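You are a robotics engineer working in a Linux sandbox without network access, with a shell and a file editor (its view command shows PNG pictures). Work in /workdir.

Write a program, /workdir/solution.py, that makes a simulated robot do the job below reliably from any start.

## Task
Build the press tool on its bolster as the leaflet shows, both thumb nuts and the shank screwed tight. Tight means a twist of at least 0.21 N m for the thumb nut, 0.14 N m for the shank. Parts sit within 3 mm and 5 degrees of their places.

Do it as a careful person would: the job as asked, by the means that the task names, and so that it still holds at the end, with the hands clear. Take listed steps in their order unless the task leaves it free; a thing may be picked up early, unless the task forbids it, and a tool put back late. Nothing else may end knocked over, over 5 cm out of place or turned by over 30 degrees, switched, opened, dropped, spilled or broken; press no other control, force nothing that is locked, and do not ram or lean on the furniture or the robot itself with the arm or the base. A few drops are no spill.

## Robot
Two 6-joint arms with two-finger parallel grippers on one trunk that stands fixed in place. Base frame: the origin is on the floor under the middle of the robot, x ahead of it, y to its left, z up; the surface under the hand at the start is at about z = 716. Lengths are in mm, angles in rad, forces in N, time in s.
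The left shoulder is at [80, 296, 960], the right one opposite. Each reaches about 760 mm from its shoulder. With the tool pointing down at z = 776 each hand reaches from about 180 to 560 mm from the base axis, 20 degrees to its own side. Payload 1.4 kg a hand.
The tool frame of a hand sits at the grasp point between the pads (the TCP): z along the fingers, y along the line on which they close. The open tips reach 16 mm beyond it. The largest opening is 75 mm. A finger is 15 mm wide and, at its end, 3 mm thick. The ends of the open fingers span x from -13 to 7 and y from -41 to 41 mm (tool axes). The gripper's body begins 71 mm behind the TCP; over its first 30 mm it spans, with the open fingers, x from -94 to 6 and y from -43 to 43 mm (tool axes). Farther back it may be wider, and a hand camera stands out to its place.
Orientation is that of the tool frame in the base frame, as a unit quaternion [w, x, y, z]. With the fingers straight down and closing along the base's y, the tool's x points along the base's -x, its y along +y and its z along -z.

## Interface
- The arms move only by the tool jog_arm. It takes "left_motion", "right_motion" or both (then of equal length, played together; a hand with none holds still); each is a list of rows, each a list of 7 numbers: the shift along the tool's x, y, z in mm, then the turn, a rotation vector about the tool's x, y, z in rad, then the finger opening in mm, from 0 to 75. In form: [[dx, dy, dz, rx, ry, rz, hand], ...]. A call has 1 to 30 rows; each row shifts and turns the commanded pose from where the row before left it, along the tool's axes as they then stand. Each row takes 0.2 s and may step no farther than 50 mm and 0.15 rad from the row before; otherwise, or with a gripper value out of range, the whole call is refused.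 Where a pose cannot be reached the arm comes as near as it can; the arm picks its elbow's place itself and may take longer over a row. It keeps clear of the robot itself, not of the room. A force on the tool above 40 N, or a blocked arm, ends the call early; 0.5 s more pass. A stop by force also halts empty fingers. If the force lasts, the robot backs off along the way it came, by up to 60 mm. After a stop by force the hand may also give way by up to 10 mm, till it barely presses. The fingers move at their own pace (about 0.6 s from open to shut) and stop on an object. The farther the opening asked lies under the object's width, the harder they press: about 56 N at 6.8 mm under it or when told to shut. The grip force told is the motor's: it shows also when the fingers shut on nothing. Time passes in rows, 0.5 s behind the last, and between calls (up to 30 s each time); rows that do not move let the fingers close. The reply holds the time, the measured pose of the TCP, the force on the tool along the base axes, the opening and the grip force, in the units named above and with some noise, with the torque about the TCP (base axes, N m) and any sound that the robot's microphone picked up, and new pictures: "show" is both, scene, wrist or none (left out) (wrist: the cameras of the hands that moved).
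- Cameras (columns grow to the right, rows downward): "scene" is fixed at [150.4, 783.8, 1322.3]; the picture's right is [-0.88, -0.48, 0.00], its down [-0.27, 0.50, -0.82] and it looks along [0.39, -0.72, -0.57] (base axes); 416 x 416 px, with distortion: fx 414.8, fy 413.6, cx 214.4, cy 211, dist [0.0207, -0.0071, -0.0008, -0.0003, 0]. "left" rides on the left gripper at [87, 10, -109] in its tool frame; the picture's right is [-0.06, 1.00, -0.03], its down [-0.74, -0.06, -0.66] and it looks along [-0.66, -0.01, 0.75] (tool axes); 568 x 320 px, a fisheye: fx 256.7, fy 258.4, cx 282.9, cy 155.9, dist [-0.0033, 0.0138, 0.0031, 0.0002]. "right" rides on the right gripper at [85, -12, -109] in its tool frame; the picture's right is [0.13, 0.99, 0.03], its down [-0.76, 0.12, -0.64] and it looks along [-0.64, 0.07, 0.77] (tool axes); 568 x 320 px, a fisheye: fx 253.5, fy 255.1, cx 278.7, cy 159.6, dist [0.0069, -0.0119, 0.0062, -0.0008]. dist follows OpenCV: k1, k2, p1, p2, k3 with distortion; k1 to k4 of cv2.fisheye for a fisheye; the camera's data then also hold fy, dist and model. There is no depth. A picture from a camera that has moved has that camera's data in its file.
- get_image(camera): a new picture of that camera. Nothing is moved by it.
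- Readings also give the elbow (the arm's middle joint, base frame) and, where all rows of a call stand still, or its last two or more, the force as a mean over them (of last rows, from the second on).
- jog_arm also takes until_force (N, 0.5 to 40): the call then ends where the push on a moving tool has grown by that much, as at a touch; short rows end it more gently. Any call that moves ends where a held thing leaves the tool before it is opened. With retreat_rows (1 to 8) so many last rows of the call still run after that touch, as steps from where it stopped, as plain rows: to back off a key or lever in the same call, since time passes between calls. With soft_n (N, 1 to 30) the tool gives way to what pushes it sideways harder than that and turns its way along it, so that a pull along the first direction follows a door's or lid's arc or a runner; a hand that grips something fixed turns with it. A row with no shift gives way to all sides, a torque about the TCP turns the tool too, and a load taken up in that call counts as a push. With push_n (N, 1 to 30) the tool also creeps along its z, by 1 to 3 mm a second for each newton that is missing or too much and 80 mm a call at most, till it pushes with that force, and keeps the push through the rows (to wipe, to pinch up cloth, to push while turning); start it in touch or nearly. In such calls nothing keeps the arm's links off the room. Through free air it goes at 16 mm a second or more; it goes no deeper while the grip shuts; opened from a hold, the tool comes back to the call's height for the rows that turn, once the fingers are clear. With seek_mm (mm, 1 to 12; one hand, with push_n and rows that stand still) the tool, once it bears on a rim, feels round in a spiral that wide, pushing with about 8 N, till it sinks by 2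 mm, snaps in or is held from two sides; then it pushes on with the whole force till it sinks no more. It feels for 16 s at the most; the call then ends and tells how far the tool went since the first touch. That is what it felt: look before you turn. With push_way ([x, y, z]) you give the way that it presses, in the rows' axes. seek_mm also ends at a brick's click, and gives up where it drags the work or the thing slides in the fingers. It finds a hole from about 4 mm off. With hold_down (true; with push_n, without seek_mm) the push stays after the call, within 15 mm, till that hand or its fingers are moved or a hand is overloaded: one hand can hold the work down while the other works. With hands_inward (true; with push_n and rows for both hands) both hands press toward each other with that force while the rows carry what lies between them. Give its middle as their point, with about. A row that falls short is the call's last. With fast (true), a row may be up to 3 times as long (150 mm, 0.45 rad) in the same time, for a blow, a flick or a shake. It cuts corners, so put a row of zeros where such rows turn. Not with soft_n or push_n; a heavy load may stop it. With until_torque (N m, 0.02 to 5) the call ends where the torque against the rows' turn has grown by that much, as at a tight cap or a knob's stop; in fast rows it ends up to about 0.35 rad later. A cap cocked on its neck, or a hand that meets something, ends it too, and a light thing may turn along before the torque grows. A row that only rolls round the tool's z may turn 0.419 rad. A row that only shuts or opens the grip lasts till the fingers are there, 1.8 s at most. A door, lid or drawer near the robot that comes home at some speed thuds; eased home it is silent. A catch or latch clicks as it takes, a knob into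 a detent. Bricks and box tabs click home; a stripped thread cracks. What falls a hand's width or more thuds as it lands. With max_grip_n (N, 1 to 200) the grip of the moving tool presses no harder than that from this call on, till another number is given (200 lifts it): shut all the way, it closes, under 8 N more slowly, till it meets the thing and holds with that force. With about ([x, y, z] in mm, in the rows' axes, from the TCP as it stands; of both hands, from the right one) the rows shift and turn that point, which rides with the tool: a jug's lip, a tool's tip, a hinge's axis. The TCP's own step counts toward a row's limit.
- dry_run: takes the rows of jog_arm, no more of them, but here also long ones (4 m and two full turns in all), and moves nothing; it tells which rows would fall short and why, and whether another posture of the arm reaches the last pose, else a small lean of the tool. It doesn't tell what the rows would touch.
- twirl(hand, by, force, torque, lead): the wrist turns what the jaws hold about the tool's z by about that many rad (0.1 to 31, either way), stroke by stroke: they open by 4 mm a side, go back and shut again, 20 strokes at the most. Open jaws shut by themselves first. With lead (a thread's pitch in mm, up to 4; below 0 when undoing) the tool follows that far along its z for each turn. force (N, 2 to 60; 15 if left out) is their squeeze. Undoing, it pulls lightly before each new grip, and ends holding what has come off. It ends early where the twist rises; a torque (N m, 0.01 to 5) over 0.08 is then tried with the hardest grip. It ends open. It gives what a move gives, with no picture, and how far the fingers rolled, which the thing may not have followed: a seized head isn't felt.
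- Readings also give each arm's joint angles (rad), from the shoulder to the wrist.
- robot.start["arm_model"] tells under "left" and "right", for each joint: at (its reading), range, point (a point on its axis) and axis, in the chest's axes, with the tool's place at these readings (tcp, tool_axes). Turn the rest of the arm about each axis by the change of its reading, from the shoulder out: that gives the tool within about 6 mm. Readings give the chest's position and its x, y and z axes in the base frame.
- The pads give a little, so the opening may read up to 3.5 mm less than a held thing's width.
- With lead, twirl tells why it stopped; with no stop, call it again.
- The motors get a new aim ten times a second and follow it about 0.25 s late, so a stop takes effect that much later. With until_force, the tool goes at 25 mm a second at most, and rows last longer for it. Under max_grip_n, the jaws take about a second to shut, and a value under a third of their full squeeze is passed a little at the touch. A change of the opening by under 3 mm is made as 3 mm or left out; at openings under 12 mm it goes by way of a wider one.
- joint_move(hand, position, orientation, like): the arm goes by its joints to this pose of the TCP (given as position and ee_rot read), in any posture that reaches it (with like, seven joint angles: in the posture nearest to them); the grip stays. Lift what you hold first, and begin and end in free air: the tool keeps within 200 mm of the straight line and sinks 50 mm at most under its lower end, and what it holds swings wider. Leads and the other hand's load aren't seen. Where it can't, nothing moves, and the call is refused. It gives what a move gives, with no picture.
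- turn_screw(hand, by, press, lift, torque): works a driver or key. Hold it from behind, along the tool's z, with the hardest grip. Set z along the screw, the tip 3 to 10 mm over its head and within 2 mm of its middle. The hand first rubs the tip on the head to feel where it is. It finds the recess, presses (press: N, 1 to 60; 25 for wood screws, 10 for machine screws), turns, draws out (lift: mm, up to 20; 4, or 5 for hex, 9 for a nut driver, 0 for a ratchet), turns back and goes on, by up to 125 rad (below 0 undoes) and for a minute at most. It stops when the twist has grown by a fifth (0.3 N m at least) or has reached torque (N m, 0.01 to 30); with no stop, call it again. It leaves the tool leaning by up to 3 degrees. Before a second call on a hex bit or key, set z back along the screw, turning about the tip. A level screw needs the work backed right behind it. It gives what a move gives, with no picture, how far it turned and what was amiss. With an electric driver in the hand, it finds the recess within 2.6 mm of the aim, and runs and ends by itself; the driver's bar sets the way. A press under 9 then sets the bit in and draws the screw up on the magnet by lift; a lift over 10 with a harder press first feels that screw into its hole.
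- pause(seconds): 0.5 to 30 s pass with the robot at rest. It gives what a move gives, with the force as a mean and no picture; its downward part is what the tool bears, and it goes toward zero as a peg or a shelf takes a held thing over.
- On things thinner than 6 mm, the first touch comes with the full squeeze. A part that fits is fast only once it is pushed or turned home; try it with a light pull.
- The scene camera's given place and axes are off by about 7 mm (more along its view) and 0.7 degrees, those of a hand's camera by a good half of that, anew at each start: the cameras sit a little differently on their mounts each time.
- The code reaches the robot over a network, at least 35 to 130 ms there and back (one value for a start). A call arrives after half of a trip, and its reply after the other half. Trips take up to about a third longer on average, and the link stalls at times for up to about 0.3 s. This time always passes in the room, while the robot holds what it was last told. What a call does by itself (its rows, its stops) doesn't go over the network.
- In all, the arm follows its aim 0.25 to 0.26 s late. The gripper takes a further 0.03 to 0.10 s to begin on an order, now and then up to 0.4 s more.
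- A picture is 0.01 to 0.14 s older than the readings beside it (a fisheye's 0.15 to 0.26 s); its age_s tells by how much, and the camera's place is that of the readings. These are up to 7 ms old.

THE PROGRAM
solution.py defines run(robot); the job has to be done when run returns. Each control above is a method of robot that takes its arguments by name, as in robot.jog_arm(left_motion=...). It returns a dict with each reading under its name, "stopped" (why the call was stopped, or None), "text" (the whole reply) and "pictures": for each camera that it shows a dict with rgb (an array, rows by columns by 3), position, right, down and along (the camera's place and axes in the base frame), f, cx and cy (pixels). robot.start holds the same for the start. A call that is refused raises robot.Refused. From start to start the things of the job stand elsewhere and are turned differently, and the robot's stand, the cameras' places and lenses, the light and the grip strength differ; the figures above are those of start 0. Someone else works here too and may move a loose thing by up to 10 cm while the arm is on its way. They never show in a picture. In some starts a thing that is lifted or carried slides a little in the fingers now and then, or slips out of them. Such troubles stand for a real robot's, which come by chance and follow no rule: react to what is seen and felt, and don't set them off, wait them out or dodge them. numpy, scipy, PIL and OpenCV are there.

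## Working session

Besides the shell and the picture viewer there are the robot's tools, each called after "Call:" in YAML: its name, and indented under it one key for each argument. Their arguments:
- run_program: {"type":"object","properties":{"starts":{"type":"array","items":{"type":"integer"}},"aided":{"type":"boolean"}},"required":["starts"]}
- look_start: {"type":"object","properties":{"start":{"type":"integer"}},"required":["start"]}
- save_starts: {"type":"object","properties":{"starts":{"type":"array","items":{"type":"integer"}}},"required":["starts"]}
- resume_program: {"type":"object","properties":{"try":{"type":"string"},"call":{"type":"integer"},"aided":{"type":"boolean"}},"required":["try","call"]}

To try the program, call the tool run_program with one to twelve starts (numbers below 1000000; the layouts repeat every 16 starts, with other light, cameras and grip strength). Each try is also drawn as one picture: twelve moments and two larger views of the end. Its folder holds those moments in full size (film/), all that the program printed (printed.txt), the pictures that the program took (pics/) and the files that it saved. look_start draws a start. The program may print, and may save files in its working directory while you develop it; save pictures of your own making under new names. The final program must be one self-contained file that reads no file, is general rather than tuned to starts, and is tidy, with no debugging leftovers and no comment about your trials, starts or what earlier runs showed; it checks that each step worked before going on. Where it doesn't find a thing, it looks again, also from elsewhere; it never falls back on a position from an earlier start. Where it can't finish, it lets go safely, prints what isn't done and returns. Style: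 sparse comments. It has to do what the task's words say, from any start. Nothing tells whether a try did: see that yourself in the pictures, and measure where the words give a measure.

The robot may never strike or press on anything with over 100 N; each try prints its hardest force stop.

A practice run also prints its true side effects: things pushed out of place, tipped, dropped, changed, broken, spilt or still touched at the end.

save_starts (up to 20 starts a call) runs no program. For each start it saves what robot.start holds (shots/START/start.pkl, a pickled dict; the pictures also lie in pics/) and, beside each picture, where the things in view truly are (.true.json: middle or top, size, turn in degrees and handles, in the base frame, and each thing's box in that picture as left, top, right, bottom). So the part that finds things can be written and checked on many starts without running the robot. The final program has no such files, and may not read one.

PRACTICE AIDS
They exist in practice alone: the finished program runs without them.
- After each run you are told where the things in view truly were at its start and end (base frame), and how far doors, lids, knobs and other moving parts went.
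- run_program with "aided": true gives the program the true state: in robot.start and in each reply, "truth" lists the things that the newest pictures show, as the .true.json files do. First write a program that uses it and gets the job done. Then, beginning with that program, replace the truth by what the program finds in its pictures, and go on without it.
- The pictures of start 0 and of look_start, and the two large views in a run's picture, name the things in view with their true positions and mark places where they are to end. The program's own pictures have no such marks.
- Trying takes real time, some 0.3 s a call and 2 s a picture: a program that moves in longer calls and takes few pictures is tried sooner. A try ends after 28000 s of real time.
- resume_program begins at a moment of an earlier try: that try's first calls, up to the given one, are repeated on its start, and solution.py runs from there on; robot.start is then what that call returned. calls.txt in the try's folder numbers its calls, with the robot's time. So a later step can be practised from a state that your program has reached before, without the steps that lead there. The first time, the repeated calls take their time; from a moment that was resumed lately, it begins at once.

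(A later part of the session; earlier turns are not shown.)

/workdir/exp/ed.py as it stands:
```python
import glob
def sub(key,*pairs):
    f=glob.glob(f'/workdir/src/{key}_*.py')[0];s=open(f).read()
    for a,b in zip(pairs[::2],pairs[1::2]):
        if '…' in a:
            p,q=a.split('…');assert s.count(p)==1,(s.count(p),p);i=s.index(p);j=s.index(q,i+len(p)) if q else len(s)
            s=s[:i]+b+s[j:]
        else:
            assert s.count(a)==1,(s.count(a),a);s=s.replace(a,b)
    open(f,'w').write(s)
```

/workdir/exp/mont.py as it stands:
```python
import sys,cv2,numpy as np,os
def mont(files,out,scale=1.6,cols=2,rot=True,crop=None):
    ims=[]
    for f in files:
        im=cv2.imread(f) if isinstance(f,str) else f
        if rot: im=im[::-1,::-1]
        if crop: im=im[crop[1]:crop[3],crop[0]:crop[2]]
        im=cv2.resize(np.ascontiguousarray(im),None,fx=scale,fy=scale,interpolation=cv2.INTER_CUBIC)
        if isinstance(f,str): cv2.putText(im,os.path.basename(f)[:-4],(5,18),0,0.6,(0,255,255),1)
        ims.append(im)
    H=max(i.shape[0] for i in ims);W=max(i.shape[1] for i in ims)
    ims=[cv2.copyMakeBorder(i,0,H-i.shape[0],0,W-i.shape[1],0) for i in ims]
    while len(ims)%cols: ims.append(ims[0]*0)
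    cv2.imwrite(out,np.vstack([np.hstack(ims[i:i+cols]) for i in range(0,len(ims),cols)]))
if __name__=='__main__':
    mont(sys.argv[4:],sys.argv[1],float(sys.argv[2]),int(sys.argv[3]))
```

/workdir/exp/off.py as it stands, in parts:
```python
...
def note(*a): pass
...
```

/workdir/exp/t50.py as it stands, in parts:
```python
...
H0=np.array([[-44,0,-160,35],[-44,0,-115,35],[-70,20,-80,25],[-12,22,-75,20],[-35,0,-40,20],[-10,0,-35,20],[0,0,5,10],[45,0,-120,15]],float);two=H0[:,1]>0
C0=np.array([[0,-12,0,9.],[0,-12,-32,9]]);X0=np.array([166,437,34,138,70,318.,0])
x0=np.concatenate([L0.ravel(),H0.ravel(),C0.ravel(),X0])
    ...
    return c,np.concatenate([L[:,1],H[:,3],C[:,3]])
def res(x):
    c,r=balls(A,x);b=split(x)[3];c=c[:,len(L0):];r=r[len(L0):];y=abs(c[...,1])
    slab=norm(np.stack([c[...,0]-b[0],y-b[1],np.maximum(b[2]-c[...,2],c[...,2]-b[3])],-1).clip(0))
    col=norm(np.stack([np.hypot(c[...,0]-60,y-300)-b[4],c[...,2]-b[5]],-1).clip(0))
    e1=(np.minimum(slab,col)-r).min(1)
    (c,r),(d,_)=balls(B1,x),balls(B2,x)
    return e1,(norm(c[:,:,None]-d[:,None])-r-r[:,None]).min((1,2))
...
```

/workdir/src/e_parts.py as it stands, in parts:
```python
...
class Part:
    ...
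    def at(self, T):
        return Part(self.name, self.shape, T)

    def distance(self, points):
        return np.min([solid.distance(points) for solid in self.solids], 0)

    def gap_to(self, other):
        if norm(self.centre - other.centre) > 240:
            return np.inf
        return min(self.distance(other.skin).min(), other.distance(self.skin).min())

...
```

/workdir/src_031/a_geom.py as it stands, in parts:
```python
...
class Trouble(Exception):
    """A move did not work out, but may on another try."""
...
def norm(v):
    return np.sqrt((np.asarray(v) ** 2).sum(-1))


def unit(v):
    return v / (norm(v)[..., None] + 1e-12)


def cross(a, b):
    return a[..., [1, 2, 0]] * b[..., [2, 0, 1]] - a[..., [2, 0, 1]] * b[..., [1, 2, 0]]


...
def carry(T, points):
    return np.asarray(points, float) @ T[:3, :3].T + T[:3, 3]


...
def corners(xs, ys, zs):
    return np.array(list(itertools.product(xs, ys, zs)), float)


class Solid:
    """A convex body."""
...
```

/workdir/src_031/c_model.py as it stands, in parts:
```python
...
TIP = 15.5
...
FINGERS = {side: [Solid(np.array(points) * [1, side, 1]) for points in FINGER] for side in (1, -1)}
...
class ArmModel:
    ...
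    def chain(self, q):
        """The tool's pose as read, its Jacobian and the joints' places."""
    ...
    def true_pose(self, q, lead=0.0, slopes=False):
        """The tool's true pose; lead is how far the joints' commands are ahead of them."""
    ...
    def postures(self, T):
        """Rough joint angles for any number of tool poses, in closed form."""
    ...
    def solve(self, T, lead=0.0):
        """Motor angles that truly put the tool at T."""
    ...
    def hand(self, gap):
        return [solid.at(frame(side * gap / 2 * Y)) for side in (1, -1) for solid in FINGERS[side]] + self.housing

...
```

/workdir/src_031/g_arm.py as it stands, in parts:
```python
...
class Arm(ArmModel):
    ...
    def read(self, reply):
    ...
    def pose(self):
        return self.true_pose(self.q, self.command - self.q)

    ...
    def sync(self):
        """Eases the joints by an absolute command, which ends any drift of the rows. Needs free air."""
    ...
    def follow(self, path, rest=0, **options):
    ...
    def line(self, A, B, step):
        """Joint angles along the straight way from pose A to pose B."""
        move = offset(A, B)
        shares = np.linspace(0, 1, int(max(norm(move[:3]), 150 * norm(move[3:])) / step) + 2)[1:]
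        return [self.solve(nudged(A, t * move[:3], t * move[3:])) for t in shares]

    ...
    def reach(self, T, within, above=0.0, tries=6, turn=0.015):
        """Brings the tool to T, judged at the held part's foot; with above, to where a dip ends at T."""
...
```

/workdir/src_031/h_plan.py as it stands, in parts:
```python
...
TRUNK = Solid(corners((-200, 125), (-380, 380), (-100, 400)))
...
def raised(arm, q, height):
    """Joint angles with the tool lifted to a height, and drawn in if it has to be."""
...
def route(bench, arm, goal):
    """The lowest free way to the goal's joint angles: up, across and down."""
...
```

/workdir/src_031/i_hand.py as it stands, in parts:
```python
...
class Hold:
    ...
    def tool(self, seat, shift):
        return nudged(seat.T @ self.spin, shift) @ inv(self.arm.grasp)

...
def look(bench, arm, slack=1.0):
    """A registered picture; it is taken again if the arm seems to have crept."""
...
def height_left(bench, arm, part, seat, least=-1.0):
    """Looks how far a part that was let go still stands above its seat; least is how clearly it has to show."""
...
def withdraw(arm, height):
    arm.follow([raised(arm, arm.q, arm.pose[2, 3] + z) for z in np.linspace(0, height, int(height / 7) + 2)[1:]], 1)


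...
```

```bash
cd /workdir/exp && export OMP_NUM_THREADS=1 && python - <<'E'
s=open('t50.py').read()
s=s.replace("def res(x):","sd=lambda v:norm(v.clip(0))+v.max(-1).clip(None,0)\ndef res(x):").replace("slab=norm(","slab=sd(").replace("col=norm(","col=sd(").replace("],-1).clip(0))","],-1))")
s=s.replace("-r).min(1)\n","-r).min(1)-b[6]\n").replace("[166,437,34,138,70,318.,0]","[146,420,70,120,45,290.,20]").replace("[[0,-12,0,9.],[0,-12,-32,9]]","[[0,0,0,12.],[0,0,-26,12]]")
open('t50.py','w').write(s)
E
python t50.py | tail -9 | cut -c1-230
```

```text
[-21.7 -15.7  -6.9   0.1   6.1  11.5  24.5]
[-16.6 -11.8  -7.3   0.    7.4  12.9  28.7]
old [-39.1 -25.3 -13.2   5.4  20.5  23.7  29.2]
[[0, 45], [0, 45], [-3, 51], [45, 45], [43, 46], [37, 40], [24, 40], [17, 47], [-4, 54], [27, 40]]
[[-49, 0, -158, 24], [-39, 0, -112, 38], [-74, 18, -75, 24], [-10, 22, -69, 18], [-34, 0, -34, 17], [-6, 0, -28, 17], [1, 0, 12, 5], [47, 0, -126, 3], [-74, -18, -75, 24], [-10, -22, -69, 18]]
[[3, 2, -18, 11], [4, 2, -11, 9]]
[148, 423, 77, 128, 43, 290, 18]
[(44, (4, 9)), (43, (4, 9)), (37, (4, 9)), (36, (4, 9)), (34, (4, 9)), (36, (4, 9)), (38, (4, 9)), (38, (4, 9)), (36, (4, 9)), (36, (4, 9)), (33, (4, 9)), (37, (4, 9)), (39, (4, 9)), (54, (3, 9)), (32, (3, 18)), (31, (3, 18)), (31
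[14.6 27.9 31.6 37.  47.2 59.1]
```

```bash
cd /workdir/exp && export OMP_NUM_THREADS=1 && cat > x.py <<'E'
from ed import sub
sub('c','HAND_BALLS = np.array…FINGERS = {','''
# Balls that cover the arm: (link, share of its length, offset, radius), (x, y, z, radius), and one for the camera.
LINK_BALLS = np.array([[1, 0.5, 0, 45], [1, 0.75, 0, 45], [2, 0, 0, 51], [2, 0.17, 45, 45], [2, 0.34, 43, 46],
                       [2, 0.5, 37, 40], [2, 0.67, 24, 40], [2, 0.84, 17, 47], [3, 0, -4, 54], [3, 1, 27, 40]])
HAND_BALLS = np.array([[-49, 0, -158, 24], [-39, 0, -112, 38], [-74, 18, -75, 24], [-74, -18, -75, 24], [-10, 22, -69, 18],
                       [-10, -22, -69, 18], [-34, 0, -34, 17], [-6, 0, -28, 17], [1, 0, 12, 5], [47, 0, -126, 4]])
BALL_RADII = np.array([*LINK_BALLS[:, 3], *HAND_BALLS[:, 3], 12])
''',
'''        """Centres of balls that cover the arm and its hand."""…
    def fit_mount''','''        """Centres of the balls that cover the arm, as the robot reads it."""
        T, _, pivots = self.chain(q)
        links = LINK_BALLS[:, 0].astype(int)
        along = pivots[links + 1] - pivots[links]
        outward = unit(cross(along, cross(Z, pivots[1] - pivots[0])))
        return np.vstack([pivots[links] + LINK_BALLS[:, 1:2] * along + LINK_BALLS[:, 2:3] * outward,
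                          carry(T, HAND_BALLS[:, :3]), carry(T @ self.mount, [3, 2, -16])])
''')
sub('g','self.berth = 55','self.berths = {"other arm": 45, "body": 28}',
'''                self.berth += 15 * ("other arm" in reply["text"])
''','''                for arm, obstacle in itertools.product((self, self.partner), self.berths):
                    arm.berths[obstacle] += 6 * (obstacle in reply["text"])
''')
sub('h','TRUNK = Solid(corners((-200, 125), (-380, 380), (-100, 400)))\n','TRUNK_CORNER, SHOULDER_POST = np.array([148, 423, 128]), np.array([43, 290])\n',
'''def clearance(''','''def trunk_room(arm, q):
    """How far an arm stays outside the berth that the robot gives its own body."""
    balls = arm.balls(q)
    post = np.column_stack([norm((balls - arm.base)[:, :2]), balls[:, 2]]) - SHOULDER_POST
    gaps = np.minimum(norm((balls * [1, arm.sign, 1] - TRUNK_CORNER).clip(0)), norm(post.clip(0)))
    return (gaps - BALL_RADII)[len(LINK_BALLS):].min() - arm.berths["body"]


def apart(arm, q, other_q):
    """How far an arm stays outside the berth that the robot gives the other."""
    gaps = norm(arm.balls(q)[:, None] - arm.partner.balls(other_q)) - BALL_RADII - BALL_RADII[:, None]
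    return gaps.min() - arm.berths["other arm"]


def clearance(''',
'    room = np.inf\n    for k, solid','    room = trunk_room(arm, arm.postures(T))\n    for k, solid',
', TRUNK.distance(outer).min())',')',
'''def apart(arm, q, other_q):
    """How far the two arms…def raised''','''def travel_room(bench, arm, q):
    """How far the hand and what it holds stay from everything around."""
    T = arm.true_pose(q)
    rooms = [carry(T, TIP * Z)[2], clearance(bench, arm, T, max(arm.gap, arm.opening), arm.held, T @ arm.grasp)]
    if arm.held:
        held = arm.held.at(T @ arm.grasp)
        rooms += [held.skin[:, 2].min(), bench.leaflet.distance(held.skin).min()]
        rooms += [held.gap_to(p) for p in bench.parts if p is not arm.held]
    return min(rooms)


''',
'''    """The lowest free way…

def lookout''','''    """The lowest free way to the goal's joint angles: up, across, slowing, and down."""
    low, high = sorted([arm.pose[2, 3], arm.true_pose(goal)[2, 3]])
    allowance = 16 - min(0, apart(arm, arm.q, arm.partner.q))
    best = 3, None
    for level in np.arange(low, high + 190, 20):
        up, down = ([raised(arm, q, z) for z in np.arange(level, arm.true_pose(q)[2, 3] + 1, -25)] + [q] for q in (arm.q, goal))
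        length = abs((down[0] - up[0]) * [500, 330, 330, 200, 200, 130]).max() + 1
        across = np.linspace(up[0], down[0], int(length / 16) + 2)
        room = allowance + min(apart(arm, q, arm.partner.q) for q in [*up, *across[::2], *down])
        for q in across[::-1]:
            room = min(room, travel_room(bench, arm, q)) if room > best[0] else room
        if room > best[0]:
            slowing = [down[0] + (up[0] - down[0]) * left / length for left in (26, 8) if length > 2 * left]
            best = room + 0.5, up[-2::-1] + up[:-1][:1] + slowing + down
            note("  route", level - low, level - high, room)
        if room > 15:
            break
    if best[1] is None:
        raise Trouble("there is no free way")
    return best[1]
''',
'''    for berth, k in itertools.product((worker.berth, worker.berth - 15), np.argsort(costs)):''','''    for berth, k in itertools.product((8, 0), np.argsort(costs)):''',
'np.linspace(arm.q, postures[k], 8)) > 30):','np.linspace(arm.q, postures[k], 12)[1:]) > 0):')
sub('i','''    arm.bias[:] = 0
    arm.follow(route(bench, arm, arm.solve(T)))
    arm.sync()
''','''    """Takes the tool to T. Where room is short there, it lines up above before it comes down."""
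    arm.bias[:] = 0
    goal = arm.solve(T)
    lifted = (raised(arm, goal, T[2, 3] + z) for z in range(0, 100, 8))
    above = next((q for q in lifted if travel_room(bench, arm, q) > 11), goal)
    start = arm.true_pose(above)
    arm.follow(route(bench, arm, above))
    arm.sync()
    if start[2, 3] > T[2, 3] + 4:
        note("  lined up", start[2, 3] - T[2, 3])
        look(bench, arm)
        arm.reach(start, (2, 2, 5), tries=3, turn=0.03)
        arm.follow(arm.line(start, T, 6))
''',
'''            self.arm.reach(self.tool(seat, aim + mouth * Z), (2, 2, 2), above=6, tries=4)
''','''            if self.arm.reach(self.tool(seat, aim + mouth * Z), (2, 2, 2), above=6, tries=4) > 6:
                withdraw(self.arm, 15)
                raise Trouble(f"something is in the {self.part.name}'s way")
''')
sub('k','height_left(bench, arm, self.stop.part, goal)','height_left(bench, arm, self.stop.part, goal, 0.14)')
sub('i','seat, least=-1.0)','seat, least)')
E
python x.py; sed -n 100,125p off.py; sed -n 25,40p t20.py; cat t38.py | head -30; cd ..; for s in 193 195 199 205; do ./sm 032 $s | grep -E "^[0-9]* (punch|head)" | cut -c1-300; done
```

```text
        for width in np.linspace(reach,.3*reach,5):
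            ww=8*w/(1+((m-J@st)/width)**2)**2;H=(J.T*ww)@J+np.diag(sd**-2.);st=np.linalg.solve(H,(J.T*ww)@m-x/sd**2)
        d+=st[:nd+1];xs+=st[nd+1:].reshape(-1,6)
    e=np.sqrt(np.diag(np.linalg.inv(H)))
    print(name,len(cases),' '.join(f'{k[0][:2]}{k[-1]:g}>{k[-1]+v:.2f}({s:.2f})' for (k,_),v,s in zip(slots,d,e) if s>2e-3),'bias %.2f'%d[nd],'rms %.2f'%np.sqrt((ww*(m-J@st)**2).sum()/ww.sum()))
    return xs
def survey_of(s):
    """(arms, shots, marks) of a start: from the newest survey dump, else the 006 cache"""
    f=sorted(glob.glob(f'/workdir/runs/0[3-9]?_start{s}/*_survey.pkl'))
    if f:
        job,shots=undump(open(f[-1],'rb').read());return job.arms,shots,job.bench.marks,job.bench
    arms,shots,marks,truth=load_survey(s)
    for a in arms:
        a.__class__=Arm;a.sign=1 if a.side=='left' else -1;a.held=None;a.grasp=np.eye(4)
    arms[0].partner,arms[1].partner=arms[::-1]
    return arms,shots,marks,None
                a.part.put(b.seat.T)
                if b.seat is goal: break
            else: txt.append('LOOP')
            if cost>6.5: out.append(step.name[:3]+':'+'>'.join(txt)+f'({cost-2:.1f})')
            part.put(goal.T);bench.built.append(part)
            if step.thread:
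                try:
                    S=Screwing(bench,arms,part,goal,step.thread);out.append(f'[{L[-1][1]}{L[-1][2][0]}{np.degrees(L[-1][3]):.0f}]')
                except Failure: out.append('[NOSCREW]')
                part.put(goal.T@frame(-step.thread.length*Z))
    print(s%16,round(time.time()-t),*out)
# lookout cost by berth
from t20 import *
for s in map(int,sys.argv[1:]):
    arms,bench=fake(s);out=[]
    for a in arms:
        a.__class__=Arm;a.sign=1 if a.side=='left' else -1
        a.parking=frame([200, 500 * a.sign, 230], tool_axes(0.9 * a.sign));a.held=None;a.grasp=np.eye(4)
    arms[0].partner,arms[1].partner=arms[::-1]
    for step in STEPS:
        for x in step.places:
            goal=goal_of(bench,step,x)
            part=min([p for p in bench.named(step.name) if p not in bench.built],key=lambda p:norm(p.T[:3,3]-goal.T[:3,3]))
            for _ in range(3):
                stops=next(filter(None,next_moves(bench,arms,part,goal)),None)
                if not stops: break
                a,b=stops;a.part.put(b.seat.T)
                if b.seat is goal:
                    w=b.arm;top=max(goal.mouths)+14;part.put(nudged(goal.T,top*Z))
                    w.q=w.command=w.postures(part.T@b.tool);w.gap=part.shape.width
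                    o=w.partner;o.q=o.command=o.postures(o.parking);r=[]
                    for berth in (35,55):
                        w.berth=berth;p=lookout(bench,o,part,[w.q,w.postures(goal.T@b.tool)])
                        r.append((L[-1][2],L[-1][1]) if p is not None else (9,0))
                    if r[1][0]>r[0][0]+0.25 or r[1][0]>2 or r[1][1]<55: out.append(f'{step.name[:3]}:{r[0][0]:.1f}/{r[1][0]:.1f}'+'*'*(r[1][1]<55))
                    break
            part.put(goal.T);bench.built.append(part)
    print(s%16,*out)
602 punch g-0.3 P(-0.9 -2.1 -6.0) L4:14.5 P(0.4 -0.1 -0.9) L4:14.9 P(1.9 1.4 -0.5) P(0.8 -1.7 -0.2) L4:14.7 P(2 0.9 -0.7) L4:9.9 P(-0.4 0 -0.0) L4:12 L4:11.8 P(-1.4 0.2 -0.3) L4:14.9 P(0.1 -0.5 -0.6) L4:15 P(-0.6 -0.4 -0.6) P(-1.1 -0.7 -6.3) L6:0.5 S0.5(-0.4 -0.2 0.2) m359/216 e0.71
948 head g-0.2 P(-0.2 -1.3 -10.0) L6:6.2 L6:0.6 L6:0.4 S0.4(-0.7 0 0.1) m185/98 e0.69
633 punch g-0.1 P(-2.7 -2.4 -11.0) P(0.7 0.8 -0.0) P(-1 -0.6 0.0) P(-1.7 -0.1 -0.2) 706 !! coarse 0.43 0 0 0 P(0.4 0.2 -0.5) P(-1.3 -1.1 -7.9) L6:0.5 S0.5(0.4 -0.2 0.4) m317/139 e0.66
898 head g-0.1 P(-1.4 1.5 -9.8) L6:6.7 L6:5.6 L12:5.7 L6:5.8 L12:6.2 L18:5.9 L6:5.9 L12:5.9 L18:5.8 L6:0 S0.0(-0.1 -0.3 0) m206/109 e0.67
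638 punch g-0.3 P(1.5 -0.4 -6.7) P(-0.9 -0.7 -9.9) L6:0.5 S0.5(-0.2 -0.1 0.1) m363/264 e0.65
856 head g0.1 P(-0.7 -0.3 -7.7) L6:5.8 L6:6.6 L12:6.5 L6:5.9 L12:6.2 L18:6.3 L6:5.8 L12:6 L18:5.8 L6:5.9 L12:6 L18:6.4 P(-0.8 -0.3 -14.5) L6:6.1 L6:6.2 L12:6.2 L6:5.9 L12:6.1 L18:6.4 S0.0(-0.4 -0.3 0) m198/117 e0.65
730 punch g-0.2 P(0.1 -0.5 -0.5) P(-1.9 -1.4 -7.0) P(-0.4 0.5 0.1) P(-0.4 -0.3 1.0) P(-0.1 0.3 -0.2) P(-0.8 -0.4 -3.6) L6:-0.1 S0.0(0.1 0.4 0.2) m313/249 e0.61
962 head g-0.2 967 !! coarse 0.60 0 -2 0 967 !! again 1.2 5.7 -4.7 -2.2 -6.1 1.1 P(-0.9 -0.5 -8.8) L6:5.5 L6:6.2 L12:5.3 L6:6.7 L12:6.4 L18:6.1 L6:6.2 L12:6 L18:5.7 L6:-0.3 S0.0(-0.3 -0.2 0.2) m204/107 e0.71
```

```bash
cd /workdir; for s in 192 193 195 196 197 198 199 202 205 206 207; do ./sm 032 $s | grep -E "^[0-9]* (pillar|spring|spacer|thick|thin|bush|dowel|die|stripper) .*P\(.*P\(.*P\(" | sed "s/^/$s /" | cut -c1-260; done; grep -c "again" runs/032_*/log.txt | sed 's/.*start//; s/.log.txt//' | tr '\n' ' '; grep -c "coarse" runs/032_*/log.txt | sed 's/.*start//; s/.log.txt//' | tr '\n' ' '; echo; for s in 193 198 200 202 205 207; do ./lg 032_start$s | grep -B1 -A40 "TROUBLE the [a-z ]* is not where" | grep -v bolster | grep -E "TROUBLE the [a-z ]* is not|confirm|SEARCH|GRIP" | head -4| cut -c1-120 | tr '\n' ' '; echo; done
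```

```text
196 266 spacer g-1.4 P(-1 0.8 0.1) P(-0.3 0.9 -0.2) 319 !! coarse 0.68 0 0 0 319 !! again 0.5 0.4 8.3 -0.6 0.1 0.9 P(0.6 -0.3 -13.7) S0.0(0.1 -0.5 -0.1) m30/7 e0.40
196 522 spring g-0.9 P(6.7 -4.7 15.9) P(7.7 -5.8 15.9) P(7.1 -7.9 13.5) P(7.3 -5.8 8.3) P(1.9 -0.2 1.1) P(-5.6 3.4 -14.2) L6:2.5 S1.8(-0.2 0 1.5) m28/21 e0.53
198 467 pillar g-0.7 P(0.7 -0.9 2.0) P(0.3 -0.7 1.9) L4:17.1 P(0.7 0.1 -0.9) P(2.6 -3.8 13.6) P(5.1 -4.1 13.2) L4:17 P(2.3 -3.2 -1.1) P(0.1 -0.2 -7.3) S0.0(0.1 -0.1 1.2) m15/4 e0.36
199 410 pillar g-0.8 P(-1.4 -1.1 -0.4) P(-0.7 0 -0.4) P(1.3 1.8 -4.9) S0.0(0.1 0.1 -0.3) m19/6 e0.44
202 813 thick g-1.2 P(-4 0.4 -0.0) P(-1.8 0.6 0.1) P(-0.3 0.2 -6.8) L6:0.8 S0.8(0 -0.2 0.1) m55/17 e0.58
192:21 193:3 195:24 196:2 197:2 198:1 199:0 200:20 202:0 205:31 206:0 207:0 192:10 193:1 195:4 196:4 197:1 198:0 199:0 200:27 202:0 205:11 206:0 207:0 
[916 1325] confirm [-3.8 11.9 -4.3] 0.05 0.01 [916 1325] TROUBLE the head plate is not where it was  [941 1369] SEARCH head plate [286.1 -140.8 0] 7 [(array([274.3, -244.7, 5.8]), np.float64(0.999999999999999))] [944 1378] confirm [0 0 0.4] 0.95 0.66 
[179 286] confirm [-0.5 0.7 -30.7] 0.05 0.01 [179 286] TROUBLE the die plate is not where it was  [200 314] SEARCH die plate [433.6 -253.9 0] 7 [(array([445.3, -180.2, 7]), np.float64(0.9999999999999998))] [203 321] confirm [0 0 -2.1] 0.85 0.45 
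[232 348] confirm [0.6 0.7 0] 0.01 0.00 [232 348] TROUBLE the spacer is not where it was  [776 1118] confirm [0 -0.7 0] 0.79 0.59 [1126 1664] confirm [-0.3 -0.6 0] 0.80 0.52 
[965 1429] confirm [0 0 0] 0.00 -0.00 [965 1429] TROUBLE the thumb nut is not where it was  [990 1475] SEARCH thumb nut [363.4 101 0] 7 [(array([323.3, 382.4, 7.5]), np.float64(1.0)), (array([363.5, 154.9, 7.5]), 
[620 885] confirm [0.4 0.1 0] 0.02 -0.01 [620 885] TROUBLE the bush is not where it was  
[436 650] confirm [0.7 0.1 0] 0.01 -0.01 [436 650] TROUBLE the spacer is not where it was  
```

```bash
cd /workdir && wc src/*.py && ls exp | tr '\n' ' '
```

```text
   126    507   3653 src/a_geom.py
   192   1231   9970 src/b_view.py
   162   1343   9723 src/c_model.py
   170   1065   8469 src/d_calib.py
   203   1461  11006 src/e_parts.py
   229   1595  13137 src/f_bench.py
   189   1256  10049 src/g_arm.py
   300   2241  16430 src/h_plan.py
   294   1799  14386 src/i_hand.py
   118    640   5957 src/j_screw.py
   247   1308  11921 src/k_job.py
    95    349   3566 src/z_dev.py
  2325  14795 118267 total
005_start0.ba 005_start7.ba _e.py a1.py ba.py base0.py base1.py cache dims.py e.py e1.py e2.py e3.py e30.py e31.py e32.py e33.py e34.py e35.py e36.py ed.py fing.pkl fing.py fing2.py fit.py fit2.py kin.py mont.py o1 o2 off.py p1.py par.sh ratios.py res.py st.py t1.py t10.py t11.py t12.py t13.py t14.py t15.py t16.py t17.py t18.py t19.py t2.py t20.py t21.py t22.py t23.py t24.py t25.py t26.py t27.py t3.py t30.py t31.py t32.py t33.py t34.py t35.py t36.py t37.py t38.out t38.py t39.out t39.py t4.py t40.py t41.py t42.py t43.py t44.py t45.py t46.py t47.py t48.py t49.py t5.py t50.py t51.py t6.py t7.py t8.py t9.py v1.py v2.py v3.py vis.py x.py 
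```

```bash
cd /workdir && cat src/g_arm.py
```

```text
# ---------------------------------------------------------------- moving an arm

ROW_SHIFT, ROW_TURN = 45.0, 0.142
APPROACH = np.array([1, 1, 1, -1, 1, 1])  # the way in which each joint comes to rest
IDLE = APPROACH * [0.6, 0.2, 0, 0.3, 0.5, 0.5]  # share of the friction that keeps the gears on one flank
RUN_UP = 0.013
SCATTER = np.array([1.2, 2.5, 4.5, 2.2, 1.5, 2.0]) * 1e-3

# A joint's lead by: friction, friction under weight, weight, load, and local errors forward and back.
LEAD_MEAN = np.array([[5, 8.5, 7.5, 13, 12.5, 13], [1.7] * 6, [0, -0.6, -0.5, -3, -3, 0], [1] * 6, [0] * 6, [0] * 6]).T
LEAD_SPREAD = np.array([[2.5] * 6, [0.3] * 6, [0.3, 0.3, 0.4, 3, 3, 1], [0.3] * 6,
                        [1, 3, 3, 2, 1.5, 1.5], [1, 6, 4, 2, 1.5, 1.5]]).T


def tool_axes(yaw, tilt=0.0, side=0.0):
    """Fingers down with the camera opposite yaw; tilt leans the fingertips toward yaw."""
    return rot(yaw * Z) @ rot(-tilt * Y) @ rot(side * X) @ np.diag([-1.0, 1, -1])


class Arm(ArmModel):
    """Drives an arm by its joints, commanding each ahead of its goal by its friction and load."""

    def __init__(self, robot, side):
        super().__init__(side, robot.start)
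        self.robot, self.sign = robot, 1 if side == "left" else -1
        self.command, self.synced = self.zero.copy(), True
        self.way = np.zeros(6)
        self.habit, self.habit_cov = LEAD_MEAN.copy(), LEAD_SPREAD[..., None] ** 2 * np.eye(6)
        self.held, self.grasp, self.load = None, np.eye(4), 0.0
        self.partner, self.parking = None, frame([200, 500 * self.sign, 230], tool_axes(0.9 * self.sign))
        self.berths = {"other arm": 45, "body": 28}
        self.read(robot.start)
        self.opening = min(self.gap, 75)

    def read(self, reply):
        q = np.array(reply[self.side + "_joint angles"])[JOINTS]
        told = frame(reply[self.side + "_position"] - BENCH_HEIGHT * Z, quat_matrix(reply[self.side + "_ee_rot"]))
        T, J, _ = self.chain(q)
        scale = np.array([10, 10, 10, 1e3, 1e3, 1e3])
        J = J * scale[:, None]
        self.q = q + solve(J.T @ J + 1e6 * np.eye(6), J.T @ (offset(T, told) * scale))
        self.gap = reply[self.side + "_finger_gap"]
        self.twist = reply[self.side + "_torque"][2]

    @property
    def pose(self):
        return self.true_pose(self.q, self.command - self.q)

    @property
    def parked(self):
        return norm(offset(self.pose, self.parking)[:3]) < 60

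    @property
    def slipped(self):
        return self.held and self.gap < self.held.shape.width - 3.5

    def rates(self):
        """How the held part, or else the tool, moves with each joint."""
        T, J, _ = self.chain(self.q)
        return np.vstack([J[:3] + cross(J[3:].T, T[:3, :3] @ self.grasp[:3, 3]).T, J[3:]])

    def rows_to(self, command, pace):
        step = offset(self.chain(self.command)[0], self.chain(command)[0]) / pace
        for count in itertools.count(2 + int(max(norm(step[:3]) / ROW_SHIFT, norm(step[3:]) / ROW_TURN))):
            poses = [self.chain(q)[0] for q in np.linspace(self.command, command, count)]
            steps = np.array([[*D[:3, 3], *rotvec(D)] for D in (inv(a) @ b for a, b in zip(poses, poses[1:]))])
            if norm(steps[:, :3]).max() < 49 * pace and norm(steps[:, 3:]).max() < 0.148 * pace:
                self.command = command
                return steps.tolist()

    def send(self, commands, rest=0, wait=0, **options):
        low = np.maximum(self.limits[0] + 0.01, [-9, -9, STRAIGHT_ELBOW + 0.12, -9, -9, -9])
        pace, still = 2.2 if options.get("fast") else 1, [[0.0] * 6]
        steps = [step for command in commands for step in self.rows_to(command.clip(low, self.limits[1] - 0.01), pace)]
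        rows = [step + [float(self.opening)] for step in still * wait + steps + still * rest]
        for k in range(0, len(rows), 30):
            reply = self.robot.jog_arm(**{self.side + "_motion": rows[k:k + 30]}, **options)
            self.read(reply)
            if reply["stopped"] or "out of reach" in reply["text"]:
                self.command, self.synced = self.q.copy(), False
                for arm, obstacle in itertools.product((self, self.partner), self.berths):
                    arm.berths[obstacle] += 6 * (obstacle in reply["text"])
                raise Trouble(f"the {self.side} arm was stopped: {reply['stopped'] or 'out of reach'}")

    def sync(self):
        """Eases the joints by an absolute command, which ends any drift of the rows. Needs free air."""
        command = self.q + self.lead(self.q, IDLE)
        T = self.chain(command)[0]
        half = rotvec(T) / 2
        try:
            self.read(self.robot.joint_move(hand=self.side, position=(T[:3, 3] + BENCH_HEIGHT * Z).tolist(),
                                            orientation=[np.cos(norm(half)), *np.sin(norm(half)) * unit(half)],
                                            like=np.insert(command, 2, 0).tolist()))
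            self.command, self.synced = command, True
        except self.robot.Refused as why:
            note("!! refused", why)
            self.ease()

    def lead_terms(self, q, way):
        weight, load = self.weight(q), 1e3 * self.load * self.chain(q)[1][2] / STIFFNESS
        return 1e-3 * np.array([way, way * abs(weight), weight, load, (1 + way) / 2, (1 - way) / 2]).T

    def lead(self, q, way):
        """How far ahead to command joints that go this way (-1 to 1)."""
        return (self.habit * self.lead_terms(q, way)).sum(1)

    def learn(self, way, goal):
        """Kalman update of the leads from how far the joints came to rest from their goal."""
        terms = self.lead_terms(goal, way) * ((way != 0) | (abs(goal - self.q) > 2.5 * SCATTER))[:, None]
        spread = np.einsum("jab,jb->ja", self.habit_cov, terms)
        gain = spread / ((spread * terms).sum(1) + SCATTER ** 2)[:, None]
        self.habit += gain * (goal - self.q).clip(-5 * SCATTER, 5 * SCATTER)[:, None]
        self.habit_cov -= gain[:, :, None] * spread[:, None]
        self.habit_cov[:, 4:, 4:] += 0.03 * LEAD_SPREAD[:, 4:, None] ** 2 * np.eye(2)

    def follow(self, path, rest=0, **options):
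        commands = []
        for a, b in zip([self.q, *path], path):
            self.way = np.clip(self.way + (b - a) / 0.002, -1, 1)
            commands.append(b + self.lead(b, self.way))
        if norm(path[-1] - self.q) > 0.3:
            self.habit[:, 4:] = self.habit_cov[:, 4:] = self.habit_cov[:, :, 4:] = 0
            self.habit_cov[:, 4:, 4:] = LEAD_SPREAD[:, 4:, None] ** 2 * np.eye(2)
        self.send(commands, rest, **options)

    def line(self, A, B, step):
        """Joint angles along the straight way from pose A to pose B."""
        move = offset(A, B)
        shares = np.linspace(0, 1, int(max(norm(move[:3]), 150 * norm(move[3:])) / step) + 2)[1:]
        return [self.solve(nudged(A, t * move[:3], t * move[3:])) for t in shares]

    def ease(self):
        self.send([self.q + self.lead(self.q, IDLE)])

    def trim(self, need):
        """Turns some joints by small angles, each with a run-up so that it slides to its goal."""
        moving, goal = need != 0, self.q + need
        back = APPROACH * np.minimum(APPROACH * need - RUN_UP, 0) * moving
        start = self.q + back
        commands = [start + self.lead(start, np.where(back, -APPROACH, IDLE))] * 2 * int(back.any())
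        if back[1]:
            self.send(commands[:1])
            self.learn(np.sign(back), start)
            commands, goal[1] = [], max(goal[1], self.q[1])
        lead = self.lead(goal, np.where(moving, APPROACH, IDLE))
        commands += [0.3 * start + 0.7 * goal + lead] + [goal + lead] * 3
        self.way = np.where(moving, APPROACH, self.way)
        self.send(commands + [goal + self.lead(goal, IDLE)])
        self.learn(APPROACH * moving, goal)
        note("    trim", (need * 1e3).round(), "left", ((goal - self.q) * 1e3).round())

    def reach(self, T, within, above=0.0, tries=6, turn=0.015):
        """Brings the tool to T, judged at the held part's foot; with above, to where a dip ends at T."""
        for attempt in range(tries + 1):
            rates, weigh = self.rates(), np.diag(1 / np.array([*within, 0.018, 0.018, turn]))
            miss = offset(self.pose @ self.grasp, T @ self.grasp) + above * rates[:, 1] / rates[2, 1]
            if above:
                weigh[:2, 2] = -weigh[:2, :2] @ rates[:2, 1] / rates[2, 1]
            miss, rates = weigh @ miss, weigh @ rates
            note("    reach", attempt, miss[:3] * within, miss[3:], norm(miss))
            if norm(miss) < 1.25 or attempt == tries:
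                return norm(miss)
            choices = []
            for joints in np.array(list(itertools.product((0, 1), repeat=6)))[1:]:
                need = solve((rates * joints).T @ (rates * joints) + 50 * np.eye(6), (rates * joints).T @ miss)
                choices.append((norm(miss - rates @ need) ** 2 + ((rates * joints * SCATTER) ** 2).sum(), need * joints))
            self.trim(min(choices, key=lambda choice: choice[0])[1].clip(-0.12, 0.12))

    def dip(self, depth, force):
        """Lowers the tool by the shoulder alone, whose path friction cannot bend, and then presses."""
        rates, held = self.rates(), self.command.copy()
        shoulder = np.eye(6)[1]
        held[1] = (self.q + self.lead(self.q, APPROACH))[1]
        commands = [held - shoulder * d / rates[2, 1] for d in np.linspace(2, depth + 2, 2 + int(depth / 4))]
        self.send(commands + [commands[-1] - share * force * rates[2] / STIFFNESS for share in (0, 0.6, 1)])

    def grip(self, opening):
        self.opening = min(opening, 75)
        self.send([], 1, max_grip_n=200)

    def picture(self):
        return self.robot.get_image(camera=self.side)["pictures"][self.side]

    def shoot(self):
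        other, T = self.partner, self.partner.pose
        other_hand = [solid.at(T) for solid in other.hand(other.gap) + other.camera if not other.parked]
        return Shot(self.picture(), self, self.q, self.command - self.q, self.gap, other_hand)
```

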